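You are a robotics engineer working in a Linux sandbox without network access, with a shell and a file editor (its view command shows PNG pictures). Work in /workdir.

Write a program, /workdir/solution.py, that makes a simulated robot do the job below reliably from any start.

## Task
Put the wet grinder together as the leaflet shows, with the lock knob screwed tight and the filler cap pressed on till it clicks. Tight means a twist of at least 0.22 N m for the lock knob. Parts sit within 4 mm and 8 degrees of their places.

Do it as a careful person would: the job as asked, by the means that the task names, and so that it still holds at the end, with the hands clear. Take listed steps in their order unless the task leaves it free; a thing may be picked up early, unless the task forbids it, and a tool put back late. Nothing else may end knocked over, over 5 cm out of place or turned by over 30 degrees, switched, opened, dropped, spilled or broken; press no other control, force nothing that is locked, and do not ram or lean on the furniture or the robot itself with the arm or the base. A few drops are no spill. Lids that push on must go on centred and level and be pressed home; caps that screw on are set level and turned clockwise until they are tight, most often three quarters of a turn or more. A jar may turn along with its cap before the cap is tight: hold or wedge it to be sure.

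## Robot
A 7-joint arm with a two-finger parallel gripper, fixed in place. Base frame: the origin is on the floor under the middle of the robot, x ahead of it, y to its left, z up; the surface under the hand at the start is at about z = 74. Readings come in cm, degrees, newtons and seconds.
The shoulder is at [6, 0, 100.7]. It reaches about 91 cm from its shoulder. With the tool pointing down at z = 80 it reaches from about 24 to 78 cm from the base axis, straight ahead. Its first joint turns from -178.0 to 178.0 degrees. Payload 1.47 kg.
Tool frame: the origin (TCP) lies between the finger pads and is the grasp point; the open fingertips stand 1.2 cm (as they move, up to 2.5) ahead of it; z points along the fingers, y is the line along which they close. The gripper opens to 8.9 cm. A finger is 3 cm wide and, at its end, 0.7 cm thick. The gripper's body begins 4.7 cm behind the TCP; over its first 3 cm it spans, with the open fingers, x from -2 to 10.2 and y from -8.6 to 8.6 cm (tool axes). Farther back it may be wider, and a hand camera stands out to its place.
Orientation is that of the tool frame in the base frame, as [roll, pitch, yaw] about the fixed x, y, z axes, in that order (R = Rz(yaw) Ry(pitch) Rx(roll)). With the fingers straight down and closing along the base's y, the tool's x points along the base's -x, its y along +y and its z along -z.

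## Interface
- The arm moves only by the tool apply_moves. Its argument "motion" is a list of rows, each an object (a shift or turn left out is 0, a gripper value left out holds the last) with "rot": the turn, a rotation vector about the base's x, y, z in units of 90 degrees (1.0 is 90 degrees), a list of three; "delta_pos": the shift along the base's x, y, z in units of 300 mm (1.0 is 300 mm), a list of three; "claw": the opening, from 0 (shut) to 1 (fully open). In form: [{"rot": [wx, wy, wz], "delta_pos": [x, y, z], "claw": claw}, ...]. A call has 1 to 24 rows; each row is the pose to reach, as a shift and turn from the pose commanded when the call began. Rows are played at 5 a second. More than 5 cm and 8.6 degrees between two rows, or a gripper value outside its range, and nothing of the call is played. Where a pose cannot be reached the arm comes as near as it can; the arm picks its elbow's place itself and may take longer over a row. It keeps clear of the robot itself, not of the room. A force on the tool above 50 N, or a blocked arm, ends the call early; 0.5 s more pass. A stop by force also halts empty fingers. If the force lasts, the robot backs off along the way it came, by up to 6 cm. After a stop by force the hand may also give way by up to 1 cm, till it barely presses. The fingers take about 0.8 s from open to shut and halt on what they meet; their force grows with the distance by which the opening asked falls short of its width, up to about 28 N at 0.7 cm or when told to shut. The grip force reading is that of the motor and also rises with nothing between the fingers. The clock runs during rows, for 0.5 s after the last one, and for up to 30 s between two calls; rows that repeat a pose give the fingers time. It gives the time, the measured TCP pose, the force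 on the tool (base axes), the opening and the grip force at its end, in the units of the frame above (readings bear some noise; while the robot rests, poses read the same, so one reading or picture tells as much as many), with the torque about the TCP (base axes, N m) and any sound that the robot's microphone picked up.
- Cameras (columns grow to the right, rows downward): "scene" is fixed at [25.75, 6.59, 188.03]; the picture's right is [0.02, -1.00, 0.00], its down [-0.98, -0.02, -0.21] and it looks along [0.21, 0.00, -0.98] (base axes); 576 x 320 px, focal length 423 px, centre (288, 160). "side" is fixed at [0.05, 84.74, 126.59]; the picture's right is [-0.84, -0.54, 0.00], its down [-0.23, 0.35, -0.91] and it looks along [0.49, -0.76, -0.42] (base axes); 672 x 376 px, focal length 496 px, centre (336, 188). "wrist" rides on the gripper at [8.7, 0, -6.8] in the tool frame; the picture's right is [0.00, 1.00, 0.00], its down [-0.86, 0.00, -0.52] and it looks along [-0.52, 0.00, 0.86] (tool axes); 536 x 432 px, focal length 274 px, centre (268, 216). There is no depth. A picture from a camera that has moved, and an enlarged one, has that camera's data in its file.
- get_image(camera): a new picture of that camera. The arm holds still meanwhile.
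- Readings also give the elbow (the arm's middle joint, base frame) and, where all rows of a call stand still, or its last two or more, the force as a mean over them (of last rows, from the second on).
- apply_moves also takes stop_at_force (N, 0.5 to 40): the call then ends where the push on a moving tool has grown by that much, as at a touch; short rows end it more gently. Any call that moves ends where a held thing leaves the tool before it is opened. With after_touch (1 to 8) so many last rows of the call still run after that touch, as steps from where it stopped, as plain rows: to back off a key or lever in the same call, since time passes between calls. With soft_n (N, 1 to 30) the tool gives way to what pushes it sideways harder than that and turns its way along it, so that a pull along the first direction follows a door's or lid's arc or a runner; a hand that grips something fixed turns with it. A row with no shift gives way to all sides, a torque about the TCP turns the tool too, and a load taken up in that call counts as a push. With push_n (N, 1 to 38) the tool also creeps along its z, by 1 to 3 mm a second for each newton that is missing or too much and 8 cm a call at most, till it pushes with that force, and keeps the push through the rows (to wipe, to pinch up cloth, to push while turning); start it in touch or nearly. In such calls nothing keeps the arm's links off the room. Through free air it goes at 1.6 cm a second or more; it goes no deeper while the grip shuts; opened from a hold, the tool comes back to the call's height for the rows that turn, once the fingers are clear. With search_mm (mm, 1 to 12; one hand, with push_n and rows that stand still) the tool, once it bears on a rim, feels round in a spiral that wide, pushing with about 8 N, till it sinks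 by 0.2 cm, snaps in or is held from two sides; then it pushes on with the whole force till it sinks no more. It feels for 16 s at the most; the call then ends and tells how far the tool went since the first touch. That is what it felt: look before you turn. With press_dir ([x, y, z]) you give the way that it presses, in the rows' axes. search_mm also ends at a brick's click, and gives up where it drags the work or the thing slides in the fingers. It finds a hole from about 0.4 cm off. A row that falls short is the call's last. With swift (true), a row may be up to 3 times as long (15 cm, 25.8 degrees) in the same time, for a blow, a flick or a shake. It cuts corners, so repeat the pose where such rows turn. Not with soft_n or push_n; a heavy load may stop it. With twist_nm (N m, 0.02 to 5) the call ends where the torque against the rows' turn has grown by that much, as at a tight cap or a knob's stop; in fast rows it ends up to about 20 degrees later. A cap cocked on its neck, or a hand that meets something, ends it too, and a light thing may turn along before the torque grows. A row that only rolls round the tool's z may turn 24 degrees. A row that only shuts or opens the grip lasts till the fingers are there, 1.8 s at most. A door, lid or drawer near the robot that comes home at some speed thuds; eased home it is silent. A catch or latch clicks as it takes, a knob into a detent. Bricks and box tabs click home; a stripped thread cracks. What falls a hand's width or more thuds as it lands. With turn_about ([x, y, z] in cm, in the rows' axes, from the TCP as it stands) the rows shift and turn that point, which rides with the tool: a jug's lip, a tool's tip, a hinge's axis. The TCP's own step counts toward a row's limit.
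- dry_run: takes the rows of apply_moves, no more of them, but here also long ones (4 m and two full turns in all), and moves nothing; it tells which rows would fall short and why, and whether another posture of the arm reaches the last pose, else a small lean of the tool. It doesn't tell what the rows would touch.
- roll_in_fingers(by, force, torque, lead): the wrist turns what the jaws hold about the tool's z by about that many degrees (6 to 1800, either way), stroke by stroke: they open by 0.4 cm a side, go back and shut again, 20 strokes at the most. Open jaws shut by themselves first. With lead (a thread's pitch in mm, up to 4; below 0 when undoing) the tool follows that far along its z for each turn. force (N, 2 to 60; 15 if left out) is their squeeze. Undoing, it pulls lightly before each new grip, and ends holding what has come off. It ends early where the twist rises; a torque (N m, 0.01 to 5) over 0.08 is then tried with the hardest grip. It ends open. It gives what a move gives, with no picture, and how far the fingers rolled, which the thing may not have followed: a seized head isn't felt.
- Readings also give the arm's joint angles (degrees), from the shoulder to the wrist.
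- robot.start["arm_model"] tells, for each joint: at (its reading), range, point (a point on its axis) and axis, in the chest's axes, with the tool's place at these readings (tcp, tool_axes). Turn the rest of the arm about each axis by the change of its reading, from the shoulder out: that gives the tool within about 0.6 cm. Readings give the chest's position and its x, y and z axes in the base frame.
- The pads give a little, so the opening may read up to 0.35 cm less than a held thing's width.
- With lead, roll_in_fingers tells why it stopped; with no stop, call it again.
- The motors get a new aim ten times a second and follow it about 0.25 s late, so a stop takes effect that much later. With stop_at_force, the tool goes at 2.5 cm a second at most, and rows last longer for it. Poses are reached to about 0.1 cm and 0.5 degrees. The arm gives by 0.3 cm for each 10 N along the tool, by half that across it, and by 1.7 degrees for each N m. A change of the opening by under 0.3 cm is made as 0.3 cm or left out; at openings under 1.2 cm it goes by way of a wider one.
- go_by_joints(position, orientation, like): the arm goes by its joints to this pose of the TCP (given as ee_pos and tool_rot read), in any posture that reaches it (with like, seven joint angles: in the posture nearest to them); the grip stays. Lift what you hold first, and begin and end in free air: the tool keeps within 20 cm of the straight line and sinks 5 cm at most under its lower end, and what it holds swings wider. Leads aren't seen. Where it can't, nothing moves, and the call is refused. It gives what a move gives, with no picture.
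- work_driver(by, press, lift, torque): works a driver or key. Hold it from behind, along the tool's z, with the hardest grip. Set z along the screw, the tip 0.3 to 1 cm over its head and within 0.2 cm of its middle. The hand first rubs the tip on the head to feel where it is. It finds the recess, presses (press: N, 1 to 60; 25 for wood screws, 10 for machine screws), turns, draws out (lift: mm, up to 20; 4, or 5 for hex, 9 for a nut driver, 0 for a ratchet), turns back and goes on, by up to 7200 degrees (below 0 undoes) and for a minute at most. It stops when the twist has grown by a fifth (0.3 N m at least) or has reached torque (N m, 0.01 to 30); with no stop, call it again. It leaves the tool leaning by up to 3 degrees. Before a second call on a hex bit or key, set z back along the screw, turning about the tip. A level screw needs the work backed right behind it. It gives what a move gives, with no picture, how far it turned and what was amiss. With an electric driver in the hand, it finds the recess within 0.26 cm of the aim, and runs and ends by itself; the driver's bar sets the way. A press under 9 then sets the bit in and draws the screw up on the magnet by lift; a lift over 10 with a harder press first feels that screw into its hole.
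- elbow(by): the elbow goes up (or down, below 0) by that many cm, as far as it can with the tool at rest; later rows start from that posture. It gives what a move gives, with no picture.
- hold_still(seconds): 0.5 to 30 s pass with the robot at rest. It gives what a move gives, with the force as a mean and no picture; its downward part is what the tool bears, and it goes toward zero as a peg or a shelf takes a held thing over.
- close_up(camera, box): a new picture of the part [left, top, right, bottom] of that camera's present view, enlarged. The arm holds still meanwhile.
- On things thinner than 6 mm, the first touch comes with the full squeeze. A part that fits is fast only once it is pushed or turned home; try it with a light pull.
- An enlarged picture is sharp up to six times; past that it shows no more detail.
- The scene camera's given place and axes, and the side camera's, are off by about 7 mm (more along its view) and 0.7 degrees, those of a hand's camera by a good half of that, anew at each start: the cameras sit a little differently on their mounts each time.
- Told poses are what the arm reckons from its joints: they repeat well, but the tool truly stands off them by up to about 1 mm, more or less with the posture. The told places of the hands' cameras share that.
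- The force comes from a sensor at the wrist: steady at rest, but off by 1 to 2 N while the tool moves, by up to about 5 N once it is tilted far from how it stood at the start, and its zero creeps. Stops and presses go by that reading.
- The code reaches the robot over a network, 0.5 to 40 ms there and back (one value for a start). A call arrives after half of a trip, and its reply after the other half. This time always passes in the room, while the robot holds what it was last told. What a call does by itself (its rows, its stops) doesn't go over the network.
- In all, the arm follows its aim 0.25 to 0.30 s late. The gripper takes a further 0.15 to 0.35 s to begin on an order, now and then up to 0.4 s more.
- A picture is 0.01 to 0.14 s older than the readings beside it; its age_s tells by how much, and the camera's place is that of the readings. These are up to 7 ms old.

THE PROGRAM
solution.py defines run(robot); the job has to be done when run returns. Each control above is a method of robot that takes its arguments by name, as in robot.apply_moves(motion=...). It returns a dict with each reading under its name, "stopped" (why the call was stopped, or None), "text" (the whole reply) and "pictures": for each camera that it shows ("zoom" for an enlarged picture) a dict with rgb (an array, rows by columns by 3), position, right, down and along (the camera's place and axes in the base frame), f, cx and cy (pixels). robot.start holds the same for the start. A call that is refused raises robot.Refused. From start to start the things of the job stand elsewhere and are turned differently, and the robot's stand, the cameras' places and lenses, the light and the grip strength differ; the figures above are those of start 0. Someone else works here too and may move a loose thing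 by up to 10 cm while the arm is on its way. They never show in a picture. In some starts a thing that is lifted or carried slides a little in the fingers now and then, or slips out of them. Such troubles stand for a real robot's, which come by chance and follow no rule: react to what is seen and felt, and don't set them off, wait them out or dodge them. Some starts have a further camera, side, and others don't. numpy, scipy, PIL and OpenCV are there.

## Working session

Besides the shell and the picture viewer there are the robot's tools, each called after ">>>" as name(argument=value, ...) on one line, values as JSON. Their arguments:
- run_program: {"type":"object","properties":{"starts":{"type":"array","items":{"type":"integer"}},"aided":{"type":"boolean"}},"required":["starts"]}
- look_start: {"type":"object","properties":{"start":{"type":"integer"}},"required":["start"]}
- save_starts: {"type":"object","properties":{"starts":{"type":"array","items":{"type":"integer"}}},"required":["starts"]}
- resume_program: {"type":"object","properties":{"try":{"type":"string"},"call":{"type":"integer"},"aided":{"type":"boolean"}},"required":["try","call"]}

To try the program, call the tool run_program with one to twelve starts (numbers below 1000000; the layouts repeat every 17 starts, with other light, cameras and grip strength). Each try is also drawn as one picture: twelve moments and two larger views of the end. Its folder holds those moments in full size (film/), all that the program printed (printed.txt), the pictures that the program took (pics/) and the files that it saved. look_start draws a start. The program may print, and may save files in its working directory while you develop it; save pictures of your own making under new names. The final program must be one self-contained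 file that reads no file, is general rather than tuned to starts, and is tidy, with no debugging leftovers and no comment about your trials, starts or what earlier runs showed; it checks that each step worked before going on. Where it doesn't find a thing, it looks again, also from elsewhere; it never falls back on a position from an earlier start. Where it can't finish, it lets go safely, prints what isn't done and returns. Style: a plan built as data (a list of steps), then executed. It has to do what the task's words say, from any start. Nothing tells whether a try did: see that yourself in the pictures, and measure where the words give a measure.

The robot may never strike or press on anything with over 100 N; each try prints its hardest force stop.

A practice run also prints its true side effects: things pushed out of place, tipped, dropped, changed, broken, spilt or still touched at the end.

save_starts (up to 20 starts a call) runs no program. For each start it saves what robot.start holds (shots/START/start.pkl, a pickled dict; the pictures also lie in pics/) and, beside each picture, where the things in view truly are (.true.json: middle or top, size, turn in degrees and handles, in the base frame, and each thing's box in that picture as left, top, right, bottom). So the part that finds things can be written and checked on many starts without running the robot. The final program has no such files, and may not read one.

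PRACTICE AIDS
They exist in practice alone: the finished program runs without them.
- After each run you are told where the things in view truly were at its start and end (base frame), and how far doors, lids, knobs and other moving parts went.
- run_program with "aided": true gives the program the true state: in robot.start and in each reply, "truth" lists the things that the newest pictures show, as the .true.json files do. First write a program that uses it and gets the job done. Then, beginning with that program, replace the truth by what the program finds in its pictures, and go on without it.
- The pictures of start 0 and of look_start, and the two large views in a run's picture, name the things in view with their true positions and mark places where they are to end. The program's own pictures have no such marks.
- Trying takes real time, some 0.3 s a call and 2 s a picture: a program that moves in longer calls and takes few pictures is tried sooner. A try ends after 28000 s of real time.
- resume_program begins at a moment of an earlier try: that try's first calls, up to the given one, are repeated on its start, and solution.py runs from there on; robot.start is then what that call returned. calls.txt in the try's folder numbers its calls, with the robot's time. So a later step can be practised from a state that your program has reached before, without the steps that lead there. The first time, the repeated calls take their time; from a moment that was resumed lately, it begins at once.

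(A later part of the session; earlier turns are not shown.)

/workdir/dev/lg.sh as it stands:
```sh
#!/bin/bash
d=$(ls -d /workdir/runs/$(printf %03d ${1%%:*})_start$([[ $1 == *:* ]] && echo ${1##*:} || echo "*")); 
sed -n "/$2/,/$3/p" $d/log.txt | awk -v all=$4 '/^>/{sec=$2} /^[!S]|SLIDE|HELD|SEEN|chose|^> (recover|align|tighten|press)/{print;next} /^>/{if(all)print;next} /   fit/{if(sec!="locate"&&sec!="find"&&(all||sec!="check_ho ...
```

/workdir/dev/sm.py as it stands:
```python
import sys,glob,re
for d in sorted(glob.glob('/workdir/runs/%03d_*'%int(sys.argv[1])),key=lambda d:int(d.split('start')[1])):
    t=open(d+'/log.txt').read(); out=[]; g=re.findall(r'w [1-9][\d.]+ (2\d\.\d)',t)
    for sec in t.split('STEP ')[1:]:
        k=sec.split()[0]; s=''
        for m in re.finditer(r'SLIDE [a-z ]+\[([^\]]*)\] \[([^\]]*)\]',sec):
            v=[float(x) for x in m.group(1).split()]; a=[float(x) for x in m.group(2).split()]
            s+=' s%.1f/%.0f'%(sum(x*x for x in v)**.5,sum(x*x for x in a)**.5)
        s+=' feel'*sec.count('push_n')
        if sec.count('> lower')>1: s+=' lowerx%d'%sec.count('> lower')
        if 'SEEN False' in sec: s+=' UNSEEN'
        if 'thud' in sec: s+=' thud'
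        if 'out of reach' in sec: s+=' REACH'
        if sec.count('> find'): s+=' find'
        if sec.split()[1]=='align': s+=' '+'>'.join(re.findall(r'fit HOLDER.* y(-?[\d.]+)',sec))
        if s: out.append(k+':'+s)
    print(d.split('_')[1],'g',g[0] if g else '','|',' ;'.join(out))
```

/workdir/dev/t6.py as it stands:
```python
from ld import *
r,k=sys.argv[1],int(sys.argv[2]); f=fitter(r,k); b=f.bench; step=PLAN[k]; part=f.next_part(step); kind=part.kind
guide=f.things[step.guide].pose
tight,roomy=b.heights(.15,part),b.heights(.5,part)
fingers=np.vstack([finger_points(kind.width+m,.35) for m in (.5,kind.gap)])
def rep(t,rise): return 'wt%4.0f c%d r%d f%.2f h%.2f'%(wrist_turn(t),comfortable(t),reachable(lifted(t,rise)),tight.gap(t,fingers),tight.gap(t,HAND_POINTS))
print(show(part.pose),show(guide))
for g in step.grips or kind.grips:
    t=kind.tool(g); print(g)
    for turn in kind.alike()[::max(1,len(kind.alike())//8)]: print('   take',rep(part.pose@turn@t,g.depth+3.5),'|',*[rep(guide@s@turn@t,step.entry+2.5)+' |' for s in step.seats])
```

>>> run_program(starts=[3,4,5,6,7,8])

```text
start 3: the program ran to its end; ended at 870 s after 503 calls; force stops 0; side effects: none; picture: runs/044_start3/film.png
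truly, at the start (base frame, cm): wet grinder middle [25.7, 48.7, 85.6], turned -46.0 degrees; drive ring middle [47.4, 42.4, 75.0], turned -45.0 degrees; grinder drum middle [2.5, 61.4, 79.4], turned -41.0 degrees; nylon washer middle [55.5, 34.3, 75.4], turned -45.0 degrees; roller holder middle [42.1, 35.0, 77.3], turned -45.0 degrees; roller stone middle [30.7, 25.2, 78.2], turned -45.0 degrees; batter wiper middle [35.9, 29.9, 77.7], turned -135.0 degrees; roller stone middle [37.2, 18.6, 78.2], turned -45.0 degrees; batter wiper middle [41.5, 24.2, 77.7], turned -135.0 degrees; pressure plate middle [48.9, 28.8, 75.2], turned -45.0 degrees; steel spring middle [51.5, 37.6, 75.3], turned -45.0 degrees; drum lid middle [18.7, 80.3, 77.9], turned -42.0 degrees; lock knob middle [53.0, 47.4, 75.5], turned -45.0 degrees; filler cap middle [59.5, 40.4, 75.1], turned -45.0 degrees; teal tray middle [44.9, 32.2, 76.7], turned -45.0 degrees
truly, at the end (base frame, cm): wet grinder middle [25.7, 48.7, 85.6], turned -46.0 degrees; drive ring middle [22.1, 45.3, 82.1], turned 57.0 degrees; grinder drum middle [22.1, 45.3, 88.1], turned -77.0 degrees; roller holder middle [22.1, 45.3, 89.4], turned -49.0 degrees; roller stone middle [25.6, 41.6, 88.3], turned -46.0 degrees; batter wiper middle [26.6, 49.3, 88.1], turned -49.0 degrees; roller stone middle [18.6, 49.1, 88.3], turned 137.0 degrees; batter wiper middle [17.6, 41.4, 88.1], turned 131.0 degrees; pressure plate middle [22.1, 45.3, 93.2], turned -16.0 degrees; steel spring middle [22.1, 45.3, 94.9], turned -23.0 degrees; drum lid middle [22.1, 45.4, 96.6], turned -52.0 degrees; filler cap middle [22.1, 45.4, 100.1], turned -157.0 degrees
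place first stone: it does not sit in its place

start 4: the program ran to its end; ended at 33 s after 14 calls; force stops 0; side effects: none; picture: runs/044_start4/film.png
truly, at the start (base frame, cm): wet grinder middle [39.0, 39.6, 85.6], turned -48.0 degrees; drive ring middle [62.1, 34.4, 75.0], turned -44.0 degrees; grinder drum middle [16.6, 53.5, 79.4], turned -46.0 degrees; nylon washer middle [70.4, 26.4, 75.4], turned -44.0 degrees; roller holder middle [56.9, 26.9, 77.3], turned -44.0 degrees; roller stone middle [45.7, 16.9, 78.2], turned -44.0 degrees; batter wiper middle [50.8, 21.6, 77.7], turned -134.0 degrees; roller stone middle [52.4, 10.4, 78.2], turned -44.0 degrees; batter wiper middle [56.6, 16.1, 77.7], turned -134.0 degrees; pressure plate middle [63.9, 20.8, 75.2], turned -44.0 degrees; steel spring middle [66.3, 29.6, 75.3], turned -44.0 degrees; drum lid middle [35.9, 72.4, 77.9], turned -49.0 degrees; lock knob middle [67.7, 39.4, 75.5], turned -44.0 degrees; filler cap middle [74.3, 32.6, 75.1], turned -44.0 degrees; teal tray middle [59.8, 24.1, 76.7], turned -44.0 degrees
truly, at the end (base frame, cm): wet grinder middle [39.0, 39.6, 85.6], turned -48.0 degrees; drive ring middle [62.1, 34.4, 75.0], turned -44.0 degrees; grinder drum middle [16.6, 53.5, 79.4], turned -46.0 degrees; nylon washer middle [70.4, 26.4, 75.4], turned -44.0 degrees; roller holder middle [56.9, 26.9, 77.3], turned -44.0 degrees; roller stone middle [45.7, 16.9, 78.2], turned -44.0 degrees; batter wiper middle [50.8, 21.6, 77.7], turned -134.0 degrees; roller stone middle [52.4, 10.4, 78.2], turned -44.0 degrees; batter wiper middle [56.6, 16.1, 77.7], turned -134.0 degrees; pressure plate middle [63.9, 20.8, 75.2], turned -44.0 degrees; steel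 spring middle [66.3, 29.6, 75.3], turned -44.0 degrees; drum lid middle [35.9, 72.4, 77.9], turned -49.0 degrees; lock knob middle [67.7, 39.4, 75.5], turned -44.0 degrees; filler cap middle [74.3, 32.6, 75.1], turned -44.0 degrees
Giving up: not found: lid.  Not done: place drive ring, place drum, place nylon washer, place roller holder, place first stone, place second stone, place first wiper, place second wiper, align roller holder, place pressure plate, place spring, place lock knob, tighten lock knob, place lid, place filler cap, press filler cap

start 5: the program ran to its end; ended at 981 s after 641 calls; force stops 0; side effects: none; picture: runs/044_start5/film.png
truly, at the start (base frame, cm): wet grinder middle [36.3, 34.4, 85.6], turned -45.0 degrees; drive ring middle [62.5, 28.1, 75.0], turned -45.0 degrees; grinder drum middle [15.6, 47.4, 79.4], turned -45.0 degrees; nylon washer middle [70.6, 20.0, 75.4], turned -45.0 degrees; roller holder middle [57.1, 20.7, 77.3], turned -45.0 degrees; roller stone middle [45.7, 11.0, 78.2], turned -45.0 degrees; batter wiper middle [50.9, 15.7, 77.7], turned -135.0 degrees; roller stone middle [52.2, 4.4, 78.2], turned -45.0 degrees; batter wiper middle [56.5, 10.0, 77.7], turned -135.0 degrees; pressure plate middle [64.0, 14.6, 75.2], turned -45.0 degrees; steel spring middle [66.5, 23.3, 75.3], turned -45.0 degrees; drum lid middle [31.1, 67.8, 77.9], turned -56.0 degrees; lock knob middle [68.2, 33.1, 75.5], turned -45.0 degrees; filler cap middle [74.6, 26.1, 75.1], turned -45.0 degrees
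truly, at the end (base frame, cm): wet grinder middle [36.3, 34.4, 85.6], turned -45.0 degrees; drive ring middle [32.8, 31.0, 82.1], turned -50.0 degrees; grinder drum middle [32.9, 31.0, 88.1], turned -56.0 degrees; nylon washer middle [32.8, 31.0, 91.3], turned 64.0 degrees; roller holder middle [32.8, 31.0, 89.4], turned -49.0 degrees; roller stone middle [36.3, 27.3, 88.3], turned -44.0 degrees; batter wiper middle [37.3, 34.9, 88.1], turned -49.0 degrees; roller stone middle [29.5, 34.8, 88.3], turned 132.0 degrees; batter wiper middle [28.3, 27.0, 88.1], turned 131.0 degrees; pressure plate middle [64.0, 14.6, 75.2], turned -45.0 degrees; steel spring middle [66.6, 23.3, 75.3], turned -45.0 degrees; drum lid middle [31.1, 67.8, 77.9], turned -56.0 degrees; lock knob middle [68.2, 33.1, 75.5], turned -45.0 degrees; filler cap middle [74.6, 26.1, 75.1], turned -45.0 degrees; teal tray middle [60.0, 17.9, 76.7], turned -45.0 degrees
place drive ring: it slipped out of the fingers
place drum: it slipped out of the fingers
align roller holder: it does not stay in line
align roller holder: it does not stay in line
align roller holder: it does not stay in line
align roller holder: it does not stay in line
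align roller holder: it does not stay in line
Giving up: could not align the roller holder.  Not done: align roller holder, place pressure plate, place spring, place lock knob, tighten lock knob, place lid, place filler cap, press filler cap

start 6: the program ran to its end; ended at 547 s after 325 calls; force stops 0; side effects: none; picture: runs/044_start6/film.png
truly, at the start (base frame, cm): wet grinder middle [37.0, 33.5, 85.6], turned -40.0 degrees; drive ring middle [62.4, 27.0, 75.0], turned -45.0 degrees; grinder drum middle [13.5, 49.5, 79.4], turned -49.0 degrees; nylon washer middle [70.6, 19.0, 75.4], turned -45.0 degrees; roller holder middle [57.2, 19.6, 77.3], turned -45.0 degrees; roller stone middle [45.9, 9.7, 78.2], turned -45.0 degrees; batter wiper middle [51.0, 14.4, 77.7], turned -135.0 degrees; roller stone middle [52.5, 3.1, 78.2], turned -45.0 degrees; batter wiper middle [56.7, 8.8, 77.7], turned -135.0 degrees; pressure plate middle [64.1, 13.5, 75.2], turned -45.0 degrees; steel spring middle [66.6, 22.3, 75.3], turned -45.0 degrees; drum lid middle [32.6, 69.3, 77.9], turned -43.0 degrees; lock knob middle [68.0, 32.0, 75.5], turned -45.0 degrees; filler cap middle [74.6, 25.1, 75.1], turned -45.0 degrees; teal tray middle [60.0, 16.8, 76.7], turned -45.0 degrees
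truly, at the end (base frame, cm): wet grinder middle [37.0, 33.5, 85.6], turned -40.0 degrees; drive ring middle [33.9, 29.7, 82.1], turned -138.0 degrees; grinder drum middle [33.9, 29.7, 88.1], turned -99.0 degrees; roller holder middle [33.9, 29.7, 89.4], turned -41.0 degrees; roller stone middle [30.1, 33.1, 88.3], turned 140.0 degrees; batter wiper middle [37.8, 34.3, 88.2], turned -41.0 degrees; roller stone middle [37.7, 26.4, 88.3], turned -44.0 degrees; batter wiper middle [29.7, 25.0, 93.5], turned -45.0 degrees; pressure plate middle [64.1, 13.5, 75.2], turned -45.0 degrees; steel spring middle [66.6, 22.3, 75.3], turned -45.0 degrees; drum lid middle [32.6, 69.3, 77.9], turned -43.0 degrees; lock knob middle [68.0, 32.0, 75.5], turned -45.0 degrees; filler cap middle [74.6, 25.1, 75.1], turned -45.0 degrees; teal tray middle [60.0, 16.8, 76.7], turned -45.0 degrees; leaflet middle [87.0, 44.5, 87.3], turned -38.0 degrees
place second wiper: it slipped out of the fingers
place second wiper: there is no room to grip it
place second wiper: there is no room to grip it
place second wiper: there is no room to grip it
place second wiper: not found: second wiper
Giving up: could not place the second wiper.  Not done: place second wiper, align roller holder, place pressure plate, place spring, place lock knob, tighten lock knob, place lid, place filler cap, press filler cap

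start 7: the program ran to its end; ended at 907 s after 602 calls; force stops 0; side effects: none; picture: runs/044_start7/film.png
truly, at the start (base frame, cm): wet grinder middle [52.1, 11.5, 85.6], turned -87.0 degrees; drive ring middle [64.0, -9.8, 75.0], turned -91.0 degrees; grinder drum middle [45.3, 40.8, 79.4], turned -89.0 degrees; nylon washer middle [63.8, -21.3, 75.4], turned -91.0 degrees; roller holder middle [54.9, -11.1, 77.3], turned -91.0 degrees; roller stone middle [40.0, -9.7, 78.2], turned -91.0 degrees; batter wiper middle [47.0, -10.2, 77.7], turned 179.0 degrees; roller stone middle [39.8, -19.0, 78.2], turned -91.0 degrees; batter wiper middle [46.8, -18.2, 77.7], turned 179.0 degrees; pressure plate middle [55.3, -20.3, 75.2], turned -91.0 degrees; steel spring middle [63.4, -16.1, 75.3], turned -91.0 degrees; drum lid middle [70.3, 41.2, 77.9], turned -76.0 degrees; lock knob middle [71.5, -10.4, 75.5], turned -91.0 degrees; filler cap middle [71.0, -19.9, 75.1], turned -91.0 degrees; teal tray middle [54.9, -15.1, 76.7], turned -91.0 degrees
truly, at the end (base frame, cm): wet grinder middle [52.1, 11.5, 85.6], turned -87.0 degrees; grinder drum middle [47.2, 11.2, 88.1], turned -129.0 degrees; roller holder middle [47.1, 11.3, 89.4], turned -83.0 degrees; roller stone middle [47.7, 6.2, 88.3], turned -86.0 degrees; batter wiper middle [53.1, 11.9, 88.1], turned -83.0 degrees; roller stone middle [46.7, 16.5, 88.3], turned 92.0 degrees; batter wiper middle [41.2, 10.6, 88.1], turned 97.0 degrees; pressure plate middle [55.3, -20.3, 75.2], turned -91.0 degrees; drum lid middle [70.3, 41.2, 77.9], turned -76.0 degrees; lock knob middle [71.5, -10.4, 75.5], turned -91.0 degrees; filler cap middle [71.0, -19.9, 75.1], turned -91.0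 degrees; teal tray middle [54.9, -15.1, 76.7], turned -91.0 degrees
align roller holder: it does not stay in line
align roller holder: it does not stay in line
align roller holder: it does not stay in line
align roller holder: it does not stay in line
align roller holder: it does not stay in line
Giving up: could not align the roller holder.  Not done: align roller holder, place pressure plate, place spring, place lock knob, tighten lock knob, place lid, place filler cap, press filler cap

start 8: the program ran to its end; ended at 315 s after 181 calls; force stops 0; side effects: none; picture: runs/044_start8/film.png
truly, at the start (base frame, cm): wet grinder middle [32.6, 41.1, 85.6], turned -41.0 degrees; drive ring middle [56.0, 35.6, 75.0], turned -48.0 degrees; grinder drum middle [9.0, 54.2, 79.4], turned -38.0 degrees; nylon washer middle [63.6, 27.0, 75.4], turned -48.0 degrees; roller holder middle [50.3, 28.5, 77.3], turned -48.0 degrees; roller stone middle [38.3, 19.3, 78.2], turned -48.0 degrees; batter wiper middle [43.8, 23.7, 77.7], turned -138.0 degrees; roller stone middle [44.5, 12.4, 78.2], turned -48.0 degrees; batter wiper middle [49.1, 17.7, 77.7], turned -138.0 degrees; pressure plate middle [56.8, 21.9, 75.2], turned -48.0 degrees; steel spring middle [59.8, 30.5, 75.3], turned -48.0 degrees; drum lid middle [25.0, 75.0, 77.9], turned -51.0 degrees; lock knob middle [61.9, 40.2, 75.5], turned -48.0 degrees; filler cap middle [68.0, 32.9, 75.1], turned -48.0 degrees
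truly, at the end (base frame, cm): wet grinder middle [32.6, 41.1, 85.6], turned -41.0 degrees; grinder drum middle [29.4, 37.4, 88.1], turned -47.0 degrees; roller holder middle [29.3, 37.4, 89.4], turned -41.0 degrees; roller stone middle [38.3, 19.3, 78.2], turned -48.0 degrees; batter wiper middle [43.8, 23.7, 77.7], turned -138.0 degrees; roller stone middle [44.5, 12.4, 78.2], turned -48.0 degrees; batter wiper middle [49.1, 17.7, 77.7], turned -138.0 degrees; pressure plate middle [56.8, 21.9, 75.2], turned -48.0 degrees; steel spring middle [59.8, 30.5, 75.3], turned -48.0 degrees; drum lid middle [25.0, 75.0, 77.9], turned -51.0 degrees; lock knob middle [61.9, 40.2, 75.5], turned -48.0 degrees; filler cap middle [68.0, 32.9, 75.1], turned -48.0 degrees; teal tray middle [52.9, 25.5, 76.7], turned -48.0 degrees
place first stone: there is no room to grip it
place first stone: there is no room to grip it
place first stone: there is no room to grip it
place first stone: there is no room to grip it
place first stone: there is no room to grip it
Giving up: could not place the first stone.  Not done: place first stone, place second stone, place first wiper, place second wiper, align roller holder, place pressure plate, place spring, place lock knob, tighten lock knob, place lid, place filler cap, press filler cap
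```

```bash
cd /workdir/dev; python sm.py 44
```

```text
start3 g 28.1 | 4: UNSEEN ;8: -129.6>-135.5
start4 g  | 
start5 g 26.3 | 1: s0.5/1 s0.3/3 thud ;4: s0.3/5 ;8: -140.6>-140.3>-140.2>-140.0>-139.8>-139.7>-139.6>-139.5>-139.6>-139.5>-139.5>-139.3>-139.3>-139.3>-139.2>-139.1>-138.9>-139.0>-138.9>-138.9
start6 g 22.4 | 1: s0.2/1 s1.1/1 ;7: UNSEEN find
start7 g 27.6 | 4: s0.2/2 ;8: -172.1>-172.0>-172.1>-172.1>-172.2>-172.2>-172.3>-172.2>-172.4>-172.4>-172.5>-172.5>-172.5>-172.5>-172.6>-172.6>-172.7>-172.8>-173.0>-173.2
start8 g 27.0 | 1: s0.7/1
```

```bash
cd /workdir/dev; ./lg.sh 44:7 "STEP 8" "xxx" | sed -n 1,14p | cut -c1-160; echo; ./lg.sh 44:3 "STEP 8" "STEP 9" | sed -n 7,13p| cut -c1-160; echo; grep "fit LID" ../runs/044_start4/log.txt | cut -c1-90; python t6.py 44:8 4
```

```text
STEP 8 align roller holder robot
> align roller holder
 fit HOLDER [72] [47.08 11.24 92.38] y-172.1 t0.0 d [-0.01 0. 0. ] q0.73
 fit HOLDER [73] [47.11 11.24 92.38] y-172.0 t0.0 d [ 0.02 -0.01 0. ] q0.87
 fit HOLDER [74] [47.07 11.25 92.38] y-172.1 t0.0 d [-0.02 -0. 0. ] q0.89
 fit HOLDER [75] [47.12 11.27 92.38] y-172.1 t0.0 d [-0.03 0.02 0. ] q0.87
! align it does not stay in line lk 0.38
> recover
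> align roller holder
 fit HOLDER [76] [47.1 11.23 92.38] y-172.2 t0.0 d [ 0.01 -0.03 0. ] q0.87
 fit HOLDER [77] [47.1 11.26 92.38] y-172.2 t0.0 d [0.01 0.01 0. ] q0.87
 fit HOLDER [78] [47.08 11.25 92.38] y-172.3 t0.0 d [-0. -0. 0.] q0.84
 fit HOLDER [79] [47.09 11.27 92.38] y-172.2 t0.0 d [0. 0.02 0. ] q0.89
! align it does not stay in line lk 0.38


   fit LID [2] [61.46 21.08 82.74] y0.0 t0.0 d [-0.34 -0.06  0.94] q0.40
   fit LID [2] [30.83 33.38 81.08] y0.0 t0.0 d [-0.48 -0.01 -0.72] q0.28
   fit LID [2] [40.74  9.55 81.89] y0.0 t0.0 d [-0.07 -0.09  0.09] q0.36
   fit LID [2] [27.31  5.44 81.36] y0.0 t0.0 d [-0.25 -0.2  -0.44] q0.34
   fit LID [3] [36.19 71.46 82.53] y0.0 t0.0 d [ 0.04 -0.56  0.73] q0.59
   fit LID [3] [60.68 24.02 81.87] y0.0 t0.0 d [0.03 0.01 0.07] q0.41
   fit LID [3] [56.33 28.3  81.97] y0.0 t0.0 d [-0.07  0.04  0.17] q0.31
   fit LID [3] [68.31 51.3  82.05] y0.0 t0.0 d [-0.09  0.04  0.25] q0.34
   fit LID [4] [62.11 18.12 81.12] y0.0 t0.0 d [ 0.18  0.34 -0.68] q0.41
   fit LID [4] [73.5  39.82 82.05] y0.0 t0.0 d [-0.18 -0.21  0.25] q0.37
   fit LID [4] [55.82 25.25 82.38] y0.0 t0.0 d [-0.11 -0.28  0.58] q0.40
   fit LID [4] [39.63 -6.45 81.94] y0.0 t0.0 d [-0.05  0.02  0.14] q0.34
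   fit LID [5] [-1.03 36.41 81.89] y0.0 t0.0 d [-0.02 -0.17  0.09] q0.31
   fit LID [5] [21.5   9.2  82.19] y0.0 t0.0 d [0.01 0.36 0.39] q0.32
   fit LID [5] [26.3  10.17 84.77] y0.0 t0.0 d [-0.44  2.58  2.97] q0.26
   fit LID [5] [59.62 52.29 82.87] y0.0 t0.0 d [-0.87 -0.29  1.07] q0.41
   fit LID [6] [63.63 21.04 80.87] y0.0 t0.0 d [-0.01 -0.11 -0.93] q0.44
   fit LID [6] [70.12 50.44 81.11] y0.0 t0.0 d [ 0.23  0.53 -0.69] q0.38
   fit LID [6] [74.43 57.99 82.57] y0.0 t0.0 d [-0.21 -0.67  0.77] q0.30
   fit LID [6] [43.12 34.9  81.52] y0.0 t0.0 d [-0.28 -0.   -0.28] q0.33
   fit LID [7] [36.47 71.95 81.97] y0.0 t0.0 d [-0.01 -0.06  0.17] q0.59
   fit LID [7] [60.49 26.17 81.67] y0.0 t0.0 d [ 0.01 -0.08 -0.13] q0.45
   fit LID [7] [80.58 51.07 82.02] y0.0 t0.0 d [-0.16  0.06  0.22] q0.46
   fit LID [7] [27.59 27.54 83.62] y0.0 t0.0 d [0.86 1.29 1.82] q0.25
[38.74 18.75 78.29] y-47.6 t0.0 [29.39 37.37 92.4 ] y-131.4 t0.0
Grip(depth=0.8, pitch=0, offset=-0.8, heading=0.0)
   take wt-101 c1 r1 f0.95 h-6.90 | wt -87 c1 r1 f0.21 h2.38 | wt 106 c1 r1 f0.21 h2.65 |
```

```bash
cd /workdir/dev; ./lg.sh 44:6 "STEP 7" "recover" 1 | grep -v "^> \(locate\|choose\)" | tail -22 | cut -c1-160; grep -B2 "left the tool" ../runs/044_start5/log.txt | cut -c1-170
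```

```text
 462.5 2 [54.46,10.96,81.88] [-179.8,0.1,-42.5] F [0.1,-0.3,-0.2] M [0.05,0.03,0.02] w 1.52 22.4
 fit WIPER [69] [54.87 10.57 80.93] y136.2 t1.0 d [-0.05 0.02 0.05] q0.57
 HELD second wiper pick [0.62 0. 1. ] seen-held (([-0.05, 0.02,-0.05]),([0.31,0.81,1.34]))
> lift second wiper
 464.7 8 [54.43,10.91,84.33] [-179.8,0.1,-42.5] F [0.3,-0.4,-0.7] M [0.05,0.05,0.01] w 1.52 21.5 
> sight roller holder
 467.4 10 [54.44,10.91,103.82] [-179.8,0.1,-42.5] F [0.1,-0.2,-0.6] M [0.05,0.02,0.01] w 1.52 22.1 
 471.5 18 [28.93,24.23,103.78] [-180.0,0.2,46.8] F [0.1,0.1,-0.7] M [-0.02,0.02,0.01] w 1.52 22.4 
 472.9 4 [28.94,24.27,103.26] [-180.0,0.1,46.8] F [0.2,-0.4,-0.2] M [0.06,0.04,0.02] w 1.52 21.7 
 fit HOLDER [70] [33.82 29.72 92.39] y-133.6 t0.0 d [-0.03 -0.01 -0. ] q0.88
 474.4 4 [28.93,24.27,103.26] [-180.0,0.1,46.8] F [0.2,-0.4,-0.4] M [0.06,0.03,0.01] w 1.52 22.0 
 475.8 4 [30.67,26.51,103.77] [179.9,0.8,46.8] F [-8.6,-10.4,11.6] M [-0.28,0.21,-0.04] w 1.52 21.9 
 477.1 4 [30.87,26.73,98.92] [180.0,0.4,46.4] F [-8.8,-10.4,14.8] M [-0.3,0.26,0.03] w 1.48 21.7 
> check_hold
 fit WIPER [71] [31.32 27.15 97.95] y-134.0 t1.1 d [ 0.05 0.03 -0.02] q0.46
 fit WIPER [71] [31.27 27.13 97.91] y-133.6 t0.4 d [ 0. 0. -0.06] q0.39
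 fit WIPER [71] [31.27 27.13 96.7 ] y-133.8 t1.1 d [ 0. -0. 0.03] q0.39
 fit WIPER [71] [31.27 27.13 96.52] y-133.8 t1.1 d [0. 0. 0.09] q0.46
 fit WIPER [71] [31.56 27.39 96.91] y-134.1 t0.5 d [ 0.02 -0.02 -0.01] q0.43
 478.8 4 [31.13,26.85,97.64] [-179.9,-0.4,46.3] F [-3.5,-4.7,11.6] M [-0.04,-0.01,0.01] w 0.53 20.3 
! transfer it slipped out of the fingers lk 0.19
> recover
   87.5 apply 8  [62.42, 28.62, 79.72] [-179.5, 39.1, 96.4] F [-0.3, -0.1, -0.8] M [-0.02, -0.03, 0.04] w 5.21 26.6 J [ 13 -43 -48] 
> sight spindle calls 26 views 17
   89.1 apply 4  [62.46, 28.67, 83.74] [-179.0, 39.2, 96.8] F [-0.4, -0.1, -0.4] M [-0.02, -0.03, 0.04] w 3.99 0.9 J [ 13 -42 -51] stopped in row 4: the held thing left t
--
> lift drum calls 66 views 28
   176.6 apply 8  [15.34, 46.29, 82.97] [-179.9, -26.6, 77.9] F [-0.3, 0.5, -13.6] M [-0.19, -0.01, -0.03] w 2.76 27.0 J [ 28 -36  29] 
   179.1 apply 18  [15.26, 46.35, 96.89] [-180.0, -26.7, 78.1] F [0.0, 0.3, -0.5] M [-0.03, -0.03, -0.03] w 0.0 21.8 J [ 38  23 -16] heard: thud stopped in row 10: the he
```

```bash
cd /workdir/dev; wc -l src/*.py; cat src/f_work.py src/g_run.py
```

```text
   98 src/a_geo.py
  239 src/b_shapes.py
  171 src/c_vision.py
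  182 src/d_arm.py
  231 src/e_bench.py
  387 src/f_work.py
   12 src/g_run.py
 1320 total
# ---------------------------------------------------------------- the plan

PARTS = {'drive ring': RING, 'drum': DRUM, 'nylon washer': WASHER, 'roller holder': HOLDER,
         'first stone': STONE, 'second stone': STONE, 'first wiper': WIPER, 'second wiper': WIPER,
         'pressure plate': PLATE, 'spring': SPRING, 'lock knob': KNOB, 'lid': LID, 'filler cap': CAP}


@dataclass(frozen=True)
class Step:
    action: str                 # the method of Fitter that does it
    part: str
    guide: str                  # the thing from which the seat is measured
    seats: tuple                # poses of the part in the guide's frame; any free one will do
    entry: float = 0.0          # the part first meets the others this far above its seat
    guard: float = 4.0          # the force, in N, that counts as a touch
    play: float = 0.4           # a touch this far above the seat counts as home
    grips: tuple = ()           # in place of the kind's own
    detour: 'Step' = None       # where to set the part down first if there is little room to grip it


def on_axis(height, yaw=0.0):
    return (frame(height * UP, yaw),)


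def either_side(angle, radius, height):
    return tuple(frame(yaw=a) @ frame((radius, 0, height)) for a in (angle, angle + 180))


def tipped(angle, y=0.0):
    """The drum rolled about a point of its underside, in its own frame."""
    return frame((0, y, -DRUM.height), roll=angle) @ frame((0, -y, DRUM.height))


RING_ASIDE = Step('place', 'drive ring', 'spindle', (frame((0, -7.0, -14.7)),), grips=leaning(0.95, 1.0))

PLAN = [
    Step('place', 'drive ring', 'spindle', on_axis(-14.7), 15.9, detour=RING_ASIDE),
    Step('place', 'drum', 'spindle', on_axis(-6.25), 14.7, guard=8.0),
    Step('place', 'nylon washer', 'spindle', on_axis(-5.8), 6.3),
    Step('place', 'roller holder', 'spindle', on_axis(-4.9), 10.8),
    Step('place', 'first stone', 'roller holder', either_side(90, 5.75, -4.1), 6.2),
    Step('place', 'second stone', 'roller holder', either_side(90, 5.75, -4.1), 6.2),
    Step('place', 'first wiper', 'roller holder', either_side(0, 3.6, -1.0), 3.9, guard=6.0, play=0.2),
    Step('place', 'second wiper', 'roller holder', either_side(0, 3.6, -1.0), 3.9, guard=6.0, play=0.2),
    Step('align', 'roller holder', 'spindle', on_axis(-4.9, -0.5), grips=(Grip(0.75),)),
    Step('place', 'pressure plate', 'spindle', on_axis(-3.2), 4.9),
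    Step('place', 'spring', 'spindle', on_axis(-1.4), 3.2),
    Step('place', 'lock knob', 'spindle', on_axis(1.66), 0.7, guard=3.0, play=0.3),
    Step('tighten', 'lock knob', 'spindle', on_axis(0.85), 0.8, grips=(Grip(1.5),)),
    Step('place', 'lid', 'spindle', on_axis(3.2), 1.5),
    Step('place', 'filler cap', 'lid', on_axis(0.3), 1.1, guard=12.0),
    Step('press', 'filler cap', 'lid', on_axis(0.3), guard=16.0),
]

TIGHT = 0.32            # N m
THREAD_LEAD = 0.125
STROKE = 245.0
FIRM_GRIP = 24.5        # N; enough to carry the drum upright
DRUM_LEAN = 24.0
RUB = 0.2
IN_PLACE = (0.3, 0.3, 0.05, 0, 0, 4)        # the slack of a part whose height is known
SEATED = (0.1, 0.1, 0.4, 1, 1, 4)
IN_HAND = (0.1, 0.1, 0.1, 2, 2, 2)          # the slack of a part between the fingers
SLIDING = (0.01, 0.01, 0.5, 3, 3, 2)        # and of one that may have slid down


# ---------------------------------------------------------------- doing a step

class Fitter:
    def __init__(self, robot):
        self.things = {name: Thing(name, kind) for name, kind in PARTS.items()}
        self.bench = Bench(robot, list(self.things.values()))
        self.arm, self.things['spindle'] = self.bench.arm, self.bench.spindle
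        self.as_seen = None     # how the camera saw the held part when the fingers had just shut

    def next_part(self, step):
        """Of two like parts, the one nearer the grinder goes first, while its choice of seats is free."""
        part = self.things[step.part]
        twin = min((other for other in self.bench.parts if other.kind is part.kind and not other.seated),
                   key=lambda other: distance(other.pose, self.bench.grinder.pose))
        part.pose, twin.pose = twin.pose, part.pose
        return part

    def choose(self, step, part):
        """The handiest way: its cost, the turn by which the part is taken, the grip, and the seat."""
        bench, kind, guide = self.bench, part.kind, self.things[step.guide].pose
        tight, roomy = bench.heights(0.15, part), bench.heights(0.5, part)
        fingers = np.vstack([finger_points(kind.width + more, 0.35) for more in (0.5, kind.gap)])

        def cost(tool, rise):
            if not (comfortable(tool) and reachable(lifted(tool, rise))):
                return np.inf
            if tight.gap(tool, fingers) < 0.05 or tight.gap(tool, HAND_POINTS) < 0.3:
                return np.inf
            cramped = 1.5 * (roomy.gap(tool, fingers) < 0.05) + 5 * (roomy.gap(tool, HAND_POINTS) < 0.6)
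            return abs(wrist_turn(tool)) / 100 + cramped

        seats = [seat for seat in step.seats if not any(
            other.seated and other.kind is kind and distance(other.pose, guide @ seat) < 2 for other in bench.parts)]
        seats, options = [seat @ turn for seat in seats for turn in kind.alike()], []
        grips = step.grips or kind.grips
        for grip in grips:
            tool = kind.tool(grip)
            taking, turn = min(((cost(part.pose @ turn @ tool, grip.depth + 3.5), turn) for turn in kind.alike()),
                               key=lambda option: option[0])
            placing, seat = min(((cost(guide @ seat @ tool, step.entry + 2.5), seat) for seat in seats),
                                key=lambda option: option[0])
            options.append((taking + placing + abs(grip.pitch - grips[0].pitch) / 5, turn, grip, seat))
        return min(options, key=lambda option: option[0])

    def pick(self, part, grip, top_view):
        bench, arm, kind, tool = self.bench, self.arm, part.kind, part.kind.tool(grip)
        above = grip.depth + (3.8 if kind is STONE else 0.0)
        arm.grip(kind.width + kind.gap)
        bench.travel(lifted(part.pose @ tool, above + 3.0))
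        view = arm.look(part.place, kind.size)
        seen, quality = refind(view, kind, part.pose, 0.5, IN_PLACE, 3)
        pose = fit([top_view, view], kind, part.pose, STANDING, 0.2, seeds=[part.pose, seen])[0]
        if quality < 0.45 or distance(pose, part.pose) > 0.6:
            raise Trouble('it is not where it was')
        part.pose, goal = pose, pose @ tool
        arm.creep(lifted(goal, above + 1.2), 0.6)
        arm.settle(lifted(goal, above + 0.4))
        if arm.creep(goal, 0.3, force=5) and distance(arm.tool, goal) > 0.3:
            raise Trouble('the fingers met something on the way down')
        arm.grip(0)
        if abs(arm.opening - kind.width) > 0.35:
            raise Trouble('the fingers did not close on it')
        off = inv(arm.tool) @ goal
        bench.load, arm.holding, arm.sounds = part, arm.opening, ''
        bench.held = nudge([off[0, 3], 0, off[2, 3], 0, turn_between(np.eye(4), off)[1], 0]) @ inv(tool)
        pose, quality, _ = fit([arm.look(part.place, kind.size)], kind, arm.tool @ bench.held, IN_HAND, 0.15)
        self.as_seen = inv(arm.tool) @ pose if quality > 0.4 else bench.held

    def check_hold(self):
        """Allow for any slide of the part between the fingers."""
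        bench, tool, kind = self.bench, self.arm.tool, self.bench.load.kind
        before = tool @ self.as_seen
        view = self.arm.look(before[:3, 3], kind.size + 1.0)
        place = before[:3, 3]
        level = [shifted(before, -place)]
        pivoted = [nudge([0, 0, 0, *angle * tool[:3, 1]]) @ level[0] for angle in range(-18, 19, 3)]
        plumb, plane = place + np.arange(-3.2 if kind is DRUM else -1.6, 0.31, 0.06)[:, None] * UP, grid(place, 1.3, 0.08, tool[:3, [0, 2]].T)
        guesses = [(1.0, before, IN_HAND), (1.1, before, SLIDING)]
        for handicap, turns, places, slack in ((1.2, level, plumb, SLIDING), (1.4, pivoted, plumb, SLIDING),
                                               (1.8, pivoted, plane[plane[:, 2] < place[2] + 0.3], IN_HAND)):
            guesses += [(handicap, start, slack) for _, start in search(view, kind, turns, places, 0.1, coloured=False)]
        best, now = 0.1, before
        for handicap, start, slack in guesses:
            pose, quality, _ = fit([view], kind, start, slack, 0.12)
            merit = quality * likeness(view, kind, pose) / handicap
            if quality > 0.4 and merit > best:
                best, now = merit, pose
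        if distance(now, before) > 0.1 or norm(turn_between(before, now)) > 2.5:
            now = inv(tool) @ now
            bench.held, self.as_seen = now @ inv(self.as_seen) @ bench.held, now

    def overlook(self, thing, tool):
        """A close picture of a thing from above, with the hand turned as nearly like tool as it can be."""
        bench, room, bulk = self.bench, self.bench.heights(2.0), self.bench.bulk()
        for turn, far in product((0, 25, -25, 50, -50, 90, -90, 135, -135, 180), range(13, 28)):
            lookout = bench.sighting(thing.place, frame(yaw=turn) @ tool, (0, -0.44 * far, 0.9 * far))
            if comfortable(lookout) and room.gap(lookout, bulk) > 2.0:
                bench.travel(lookout)
                break
        return self.arm.look(thing.place, thing.kind.size)

    def sight(self, guide, tool):
        """Measure the guide afresh, with the hand turned as it will be at the seat."""
        pose, quality = refind(self.overlook(guide, tool), guide.kind, guide.pose,
                               0.6, (0.3, 0.3, 0.01, 0, 0, 4 * (guide.kind is HOLDER)), 9)
        if quality < 0.5:
            raise Trouble(f'the {guide.name} is not where it was')
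        guide.pose = pose

    def lift(self, part):
        """Take up the load; gives the angle by which it is tipped, which eases it for a weak grip."""
        arm, lean = self.arm, 0.0
        if part.kind is DRUM and arm.state['grasp_force'] < FIRM_GRIP:
            side = np.sign(mapped(inv(part.pose), self.bench.grinder.place)[1])
            lean, shares = side * DRUM_LEAN, (1 - np.cos(np.linspace(0, np.pi, 15)[1:])) / 2
            arm.play([part.pose @ tipped(lean * share, -10.2 * side) @ inv(part.pose) @ arm.aim for share in shares])
        arm.move(lifted(arm.aim, 2.5), 0.6)
        return lean

    def carry(self, pose):
        """Bring the held part to a pose.  A heavy one is looked at before it passes over anything."""
        bench, heavy = self.bench, self.bench.load.kind in (DRUM, STONE, LID)
        if heavy:
            for waypoint in bench.route(pose @ inv(bench.held))[:-1][:1]:
                self.arm.move(waypoint, 2.0)
                self.check_hold()
        bench.travel(pose @ inv(bench.held), 2.0 if heavy else 3.0)
        self.check_hold()

    def straighten(self, step, seat, lean):
        """Right the tipped drum as it goes over the stud, then let it rub on the shaft, which bears part of it."""
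        depths = np.linspace(0.2, step.entry - 0.8, 24)
        path = [lifted(seat, step.entry - depth) @ frame((0, np.interp(depth, (6.3, 7.5), (0, RUB)), 0))
                @ tipped(np.interp(depth, (0, 4.4), (lean, 0))) @ inv(self.bench.held) for depth in depths]
        self.arm.play(path, stop_at_force=18)

    def lower(self, step, seat):
        """Go down till the part is home, feeling for the way where it catches."""
        arm, feels = self.arm, 0

        def short():
            return (arm.tool @ self.bench.held - seat)[2, 3]

        for _ in range(9):
            before = short()
            arm.creep(lifted(arm.aim, -0.45 - before), 0.2, force=step.guard)
            if short() > step.play and before - short() < 0.1:
                self.check_hold()
                if short() > step.play:
                    if feels == 2:
                        return False
                    arm.feel(10)
                    feels += 1
            if short() <= step.play:
                return True
        return False

    def release(self, part, pose):
        self.arm.grip(part.kind.width + part.kind.gap)
        self.bench.load, part.pose = None, pose
        self.withdraw(3.0)

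    def withdraw(self, height):
        if self.arm.creep(lifted(self.arm.aim, height), 0.5, force=8):
            raise Trouble('the fingers caught on something')

    def sits(self, part):
        """Whether a part is seen where it should be, at a second look from above if need be."""
        def seen(view):
            pose, quality = refind(view, kind, part.pose, 0.5, SEATED, 30 if kind is KNOB else 6)
            return quality * likeness(view, kind, pose) > 0.17 and distance(pose, part.pose) < leeway

        kind, leeway = part.kind, 0.7 if part.kind is STONE else 0.35
        return seen(self.arm.look(part.place, kind.size + 0.5)) or seen(self.overlook(part, self.arm.tool))

    def fell_home(self, step, part):
        """Whether a part that was last seen over a seat sits there now."""
        last_seen = part.pose
        for seat in step.seats:
            part.pose = self.things[step.guide].pose @ seat
            if norm((part.pose - last_seen)[:2, 3]) < 3.0 and self.sits(part):
                return True
        part.pose = last_seen
        return False

    def transfer(self, step, part):
        """Take a part from where it lies to its seat."""
        bench, arm, guide, kind = self.bench, self.arm, self.things[step.guide], part.kind
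        top_view = bench.locate(part)
        cost, turn, grip, seat = self.choose(step, part)
        if step.detour and cost > 1.5:
            self.transfer(step.detour, part)
            top_view = bench.locate(part)
            cost, turn, grip, seat = self.choose(step, part)
        if cost == np.inf:
            raise Trouble('there is no room to grip it')
        part.pose = part.pose @ turn
        self.pick(part, grip, top_view)
        lean = self.lift(part)
        if step.entry and kind not in (DRUM, LID):
            self.sight(guide, guide.pose @ seat @ inv(bench.held))
        for _ in range(3):
            self.carry(lifted(guide.pose @ seat @ tipped(lean), step.entry + 2.5))
            goal = guide.pose @ seat @ tipped(lean) @ inv(bench.held)
            arm.move(lifted(goal, step.entry + 1.3), 1.0)
            arm.settle(lifted(goal, step.entry + 0.4))
            if lean:
                self.straighten(step, guide.pose @ seat, lean)
            if self.lower(step, guide.pose @ seat):
                break
            arm.creep(lifted(arm.aim, goal[2, 3] + step.entry + 2.5 - arm.aim[2, 3]), 0.4)
        else:
            raise Trouble('it does not go on')
        self.release(part, guide.pose @ seat)
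        arm.move(lifted(arm.aim, grip.depth + 2.0 + 3.8 * (kind is STONE)))
        if not self.sits(part):
            raise Trouble('it does not sit in its place')

    def reach_round(self, goal, opening):
        """Bring the open fingers down round a seated part."""
        self.arm.grip(opening)
        self.bench.travel(lifted(goal, 4.0))
        self.arm.creep(lifted(goal, 2.3), 0.6)
        self.arm.settle(lifted(goal, 1.9))
        if self.arm.creep(goal, 0.3, force=5):
            raise Trouble('the fingers met something on the way down')

    # The actions of the plan.

    def place(self, step):
        part = self.next_part(step)
        if not self.fell_home(step, part):
            self.transfer(step, part)
        part.seated = True

    def align(self, step):
        """Turn the holder within its play on the spindle till its pegs lie along the grinder."""
        arm, holder, opening = self.arm, self.things[step.part], 4.3
        seat = min((self.things[step.guide].pose @ step.seats[0] @ turn for turn in HOLDER.alike()),
                   key=lambda pose: abs(wrist_turn(pose @ HOLDER.tool(step.grips[0]))))
        for _ in range(4):
            self.sight(holder, seat @ HOLDER.tool(step.grips[0]))
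            error = wrap(2 * (yaw_of(seat) - yaw_of(holder.pose))) / 2
            if abs(error) < 1.3:
                return
            self.reach_round(seat @ frame(yaw=-error) @ HOLDER.tool(step.grips[0]), opening)
            arm.grip(0)
            arm.roll(error, 1.5, twist_nm=0.5)
            arm.grip(opening)
            self.withdraw(3.0)
            holder.pose = seat
        raise Trouble('it does not stay in line')

    def tighten(self, step):
        """Turn the knob, stroke by stroke, till two strokes running end at the twist that is wanted."""
        arm, knob, stops = self.arm, self.things[step.part], 0
        seat, opening = self.things[step.guide].pose @ step.seats[0], KNOB.width + KNOB.gap
        wound = frame(seat[:3, 3], bearing(seat[:3, 3]) + 180 + STROKE / 2) @ KNOB.tool(step.grips[0])
        self.reach_round(lifted(wound, step.entry), opening)
        for _ in range(16):
            arm.grip(0)
            angle, step_angle = (-40, 2.5) if stops else (-STROKE, 15.5)
            before = arm.state['joint angles'][6]
            stopped = arm.roll(angle, step_angle, THREAD_LEAD * -angle / 360, twist_nm=TIGHT)
            stops = stops + 1 if stopped and 'torque' in arm.state['stopped'] else 0
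            arm.grip(opening)
            if stops == 2:
                knob.pose = frame(seat[:3, 3], yaw_of(arm.tool))
                self.withdraw(step.grips[0].depth + 5.0)
                if not self.sits(knob):
                    raise Trouble('it jams before it is down')
                return
            arm.roll(abs(arm.state['joint angles'][6] - before), 20)
        raise Trouble('the knob does not get tight')

    def press(self, step):
        """Press the cap with the fingertips if it has not clicked yet."""
        arm, cap = self.arm, self.things[step.part]
        if 'snap' in arm.sounds:
            return
        goal = hand(cap.place + fingertip(2.0) * UP, bearing(cap.place) + 180)
        arm.grip(2.0)
        self.bench.travel(lifted(goal, 3.0))
        arm.creep(lifted(goal, 0.8), 0.5)
        arm.creep(lifted(goal, -0.9), 0.1, force=step.guard)
        self.withdraw(5.0)
        if 'snap' not in arm.sounds:
            raise Trouble('it does not click')

    # When something goes wrong.

    def recover(self):
        """Get the hand free after a mishap, leaving the part where it can be taken again."""
        bench, arm, part = self.bench, self.arm, self.bench.load
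        if part and arm.holding:
            goal = part.pose @ inv(bench.held)
            bench.travel(lifted(goal, 2.5), 2.0)
            arm.creep(lifted(goal, -0.1), 0.25, force=4)
            self.release(part, part.pose)
        elif part:
            pose = arm.tool @ bench.held
            floor = bench.floors().under(pose[:3, 3])
            self.release(part, frame((*pose[:2, 3], floor + part.kind.height), yaw_of(pose)))
        else:
            arm.grip(arm.opening + 1.0)
            self.withdraw(3.0)

    def carry_out(self, step):
        for _ in range(5):
            try:
                return getattr(self, step.action)(step)
            except Trouble as trouble:
                print(f'{step.action} {step.part}: {trouble}')
                self.recover()
        raise Trouble(f'could not {step.action} the {step.part}')

    def stand_clear(self):
        place = self.arm.tool[:3, 3]
        self.bench.travel(hand(SHOULDER + 34 * direction(bearing(place)) + 18 * UP, bearing(place) + 180, -15))




def run(robot):
    fitter, undone = Fitter(robot), list(PLAN)
    try:
        fitter.bench.survey()
        while undone:
            fitter.carry_out(undone[0])
            undone.pop(0)
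        fitter.stand_clear()
    except Trouble as trouble:
        print(f'Giving up: {trouble}.  Not done: ' + ', '.join(f'{step.action} {step.part}' for step in undone))
```

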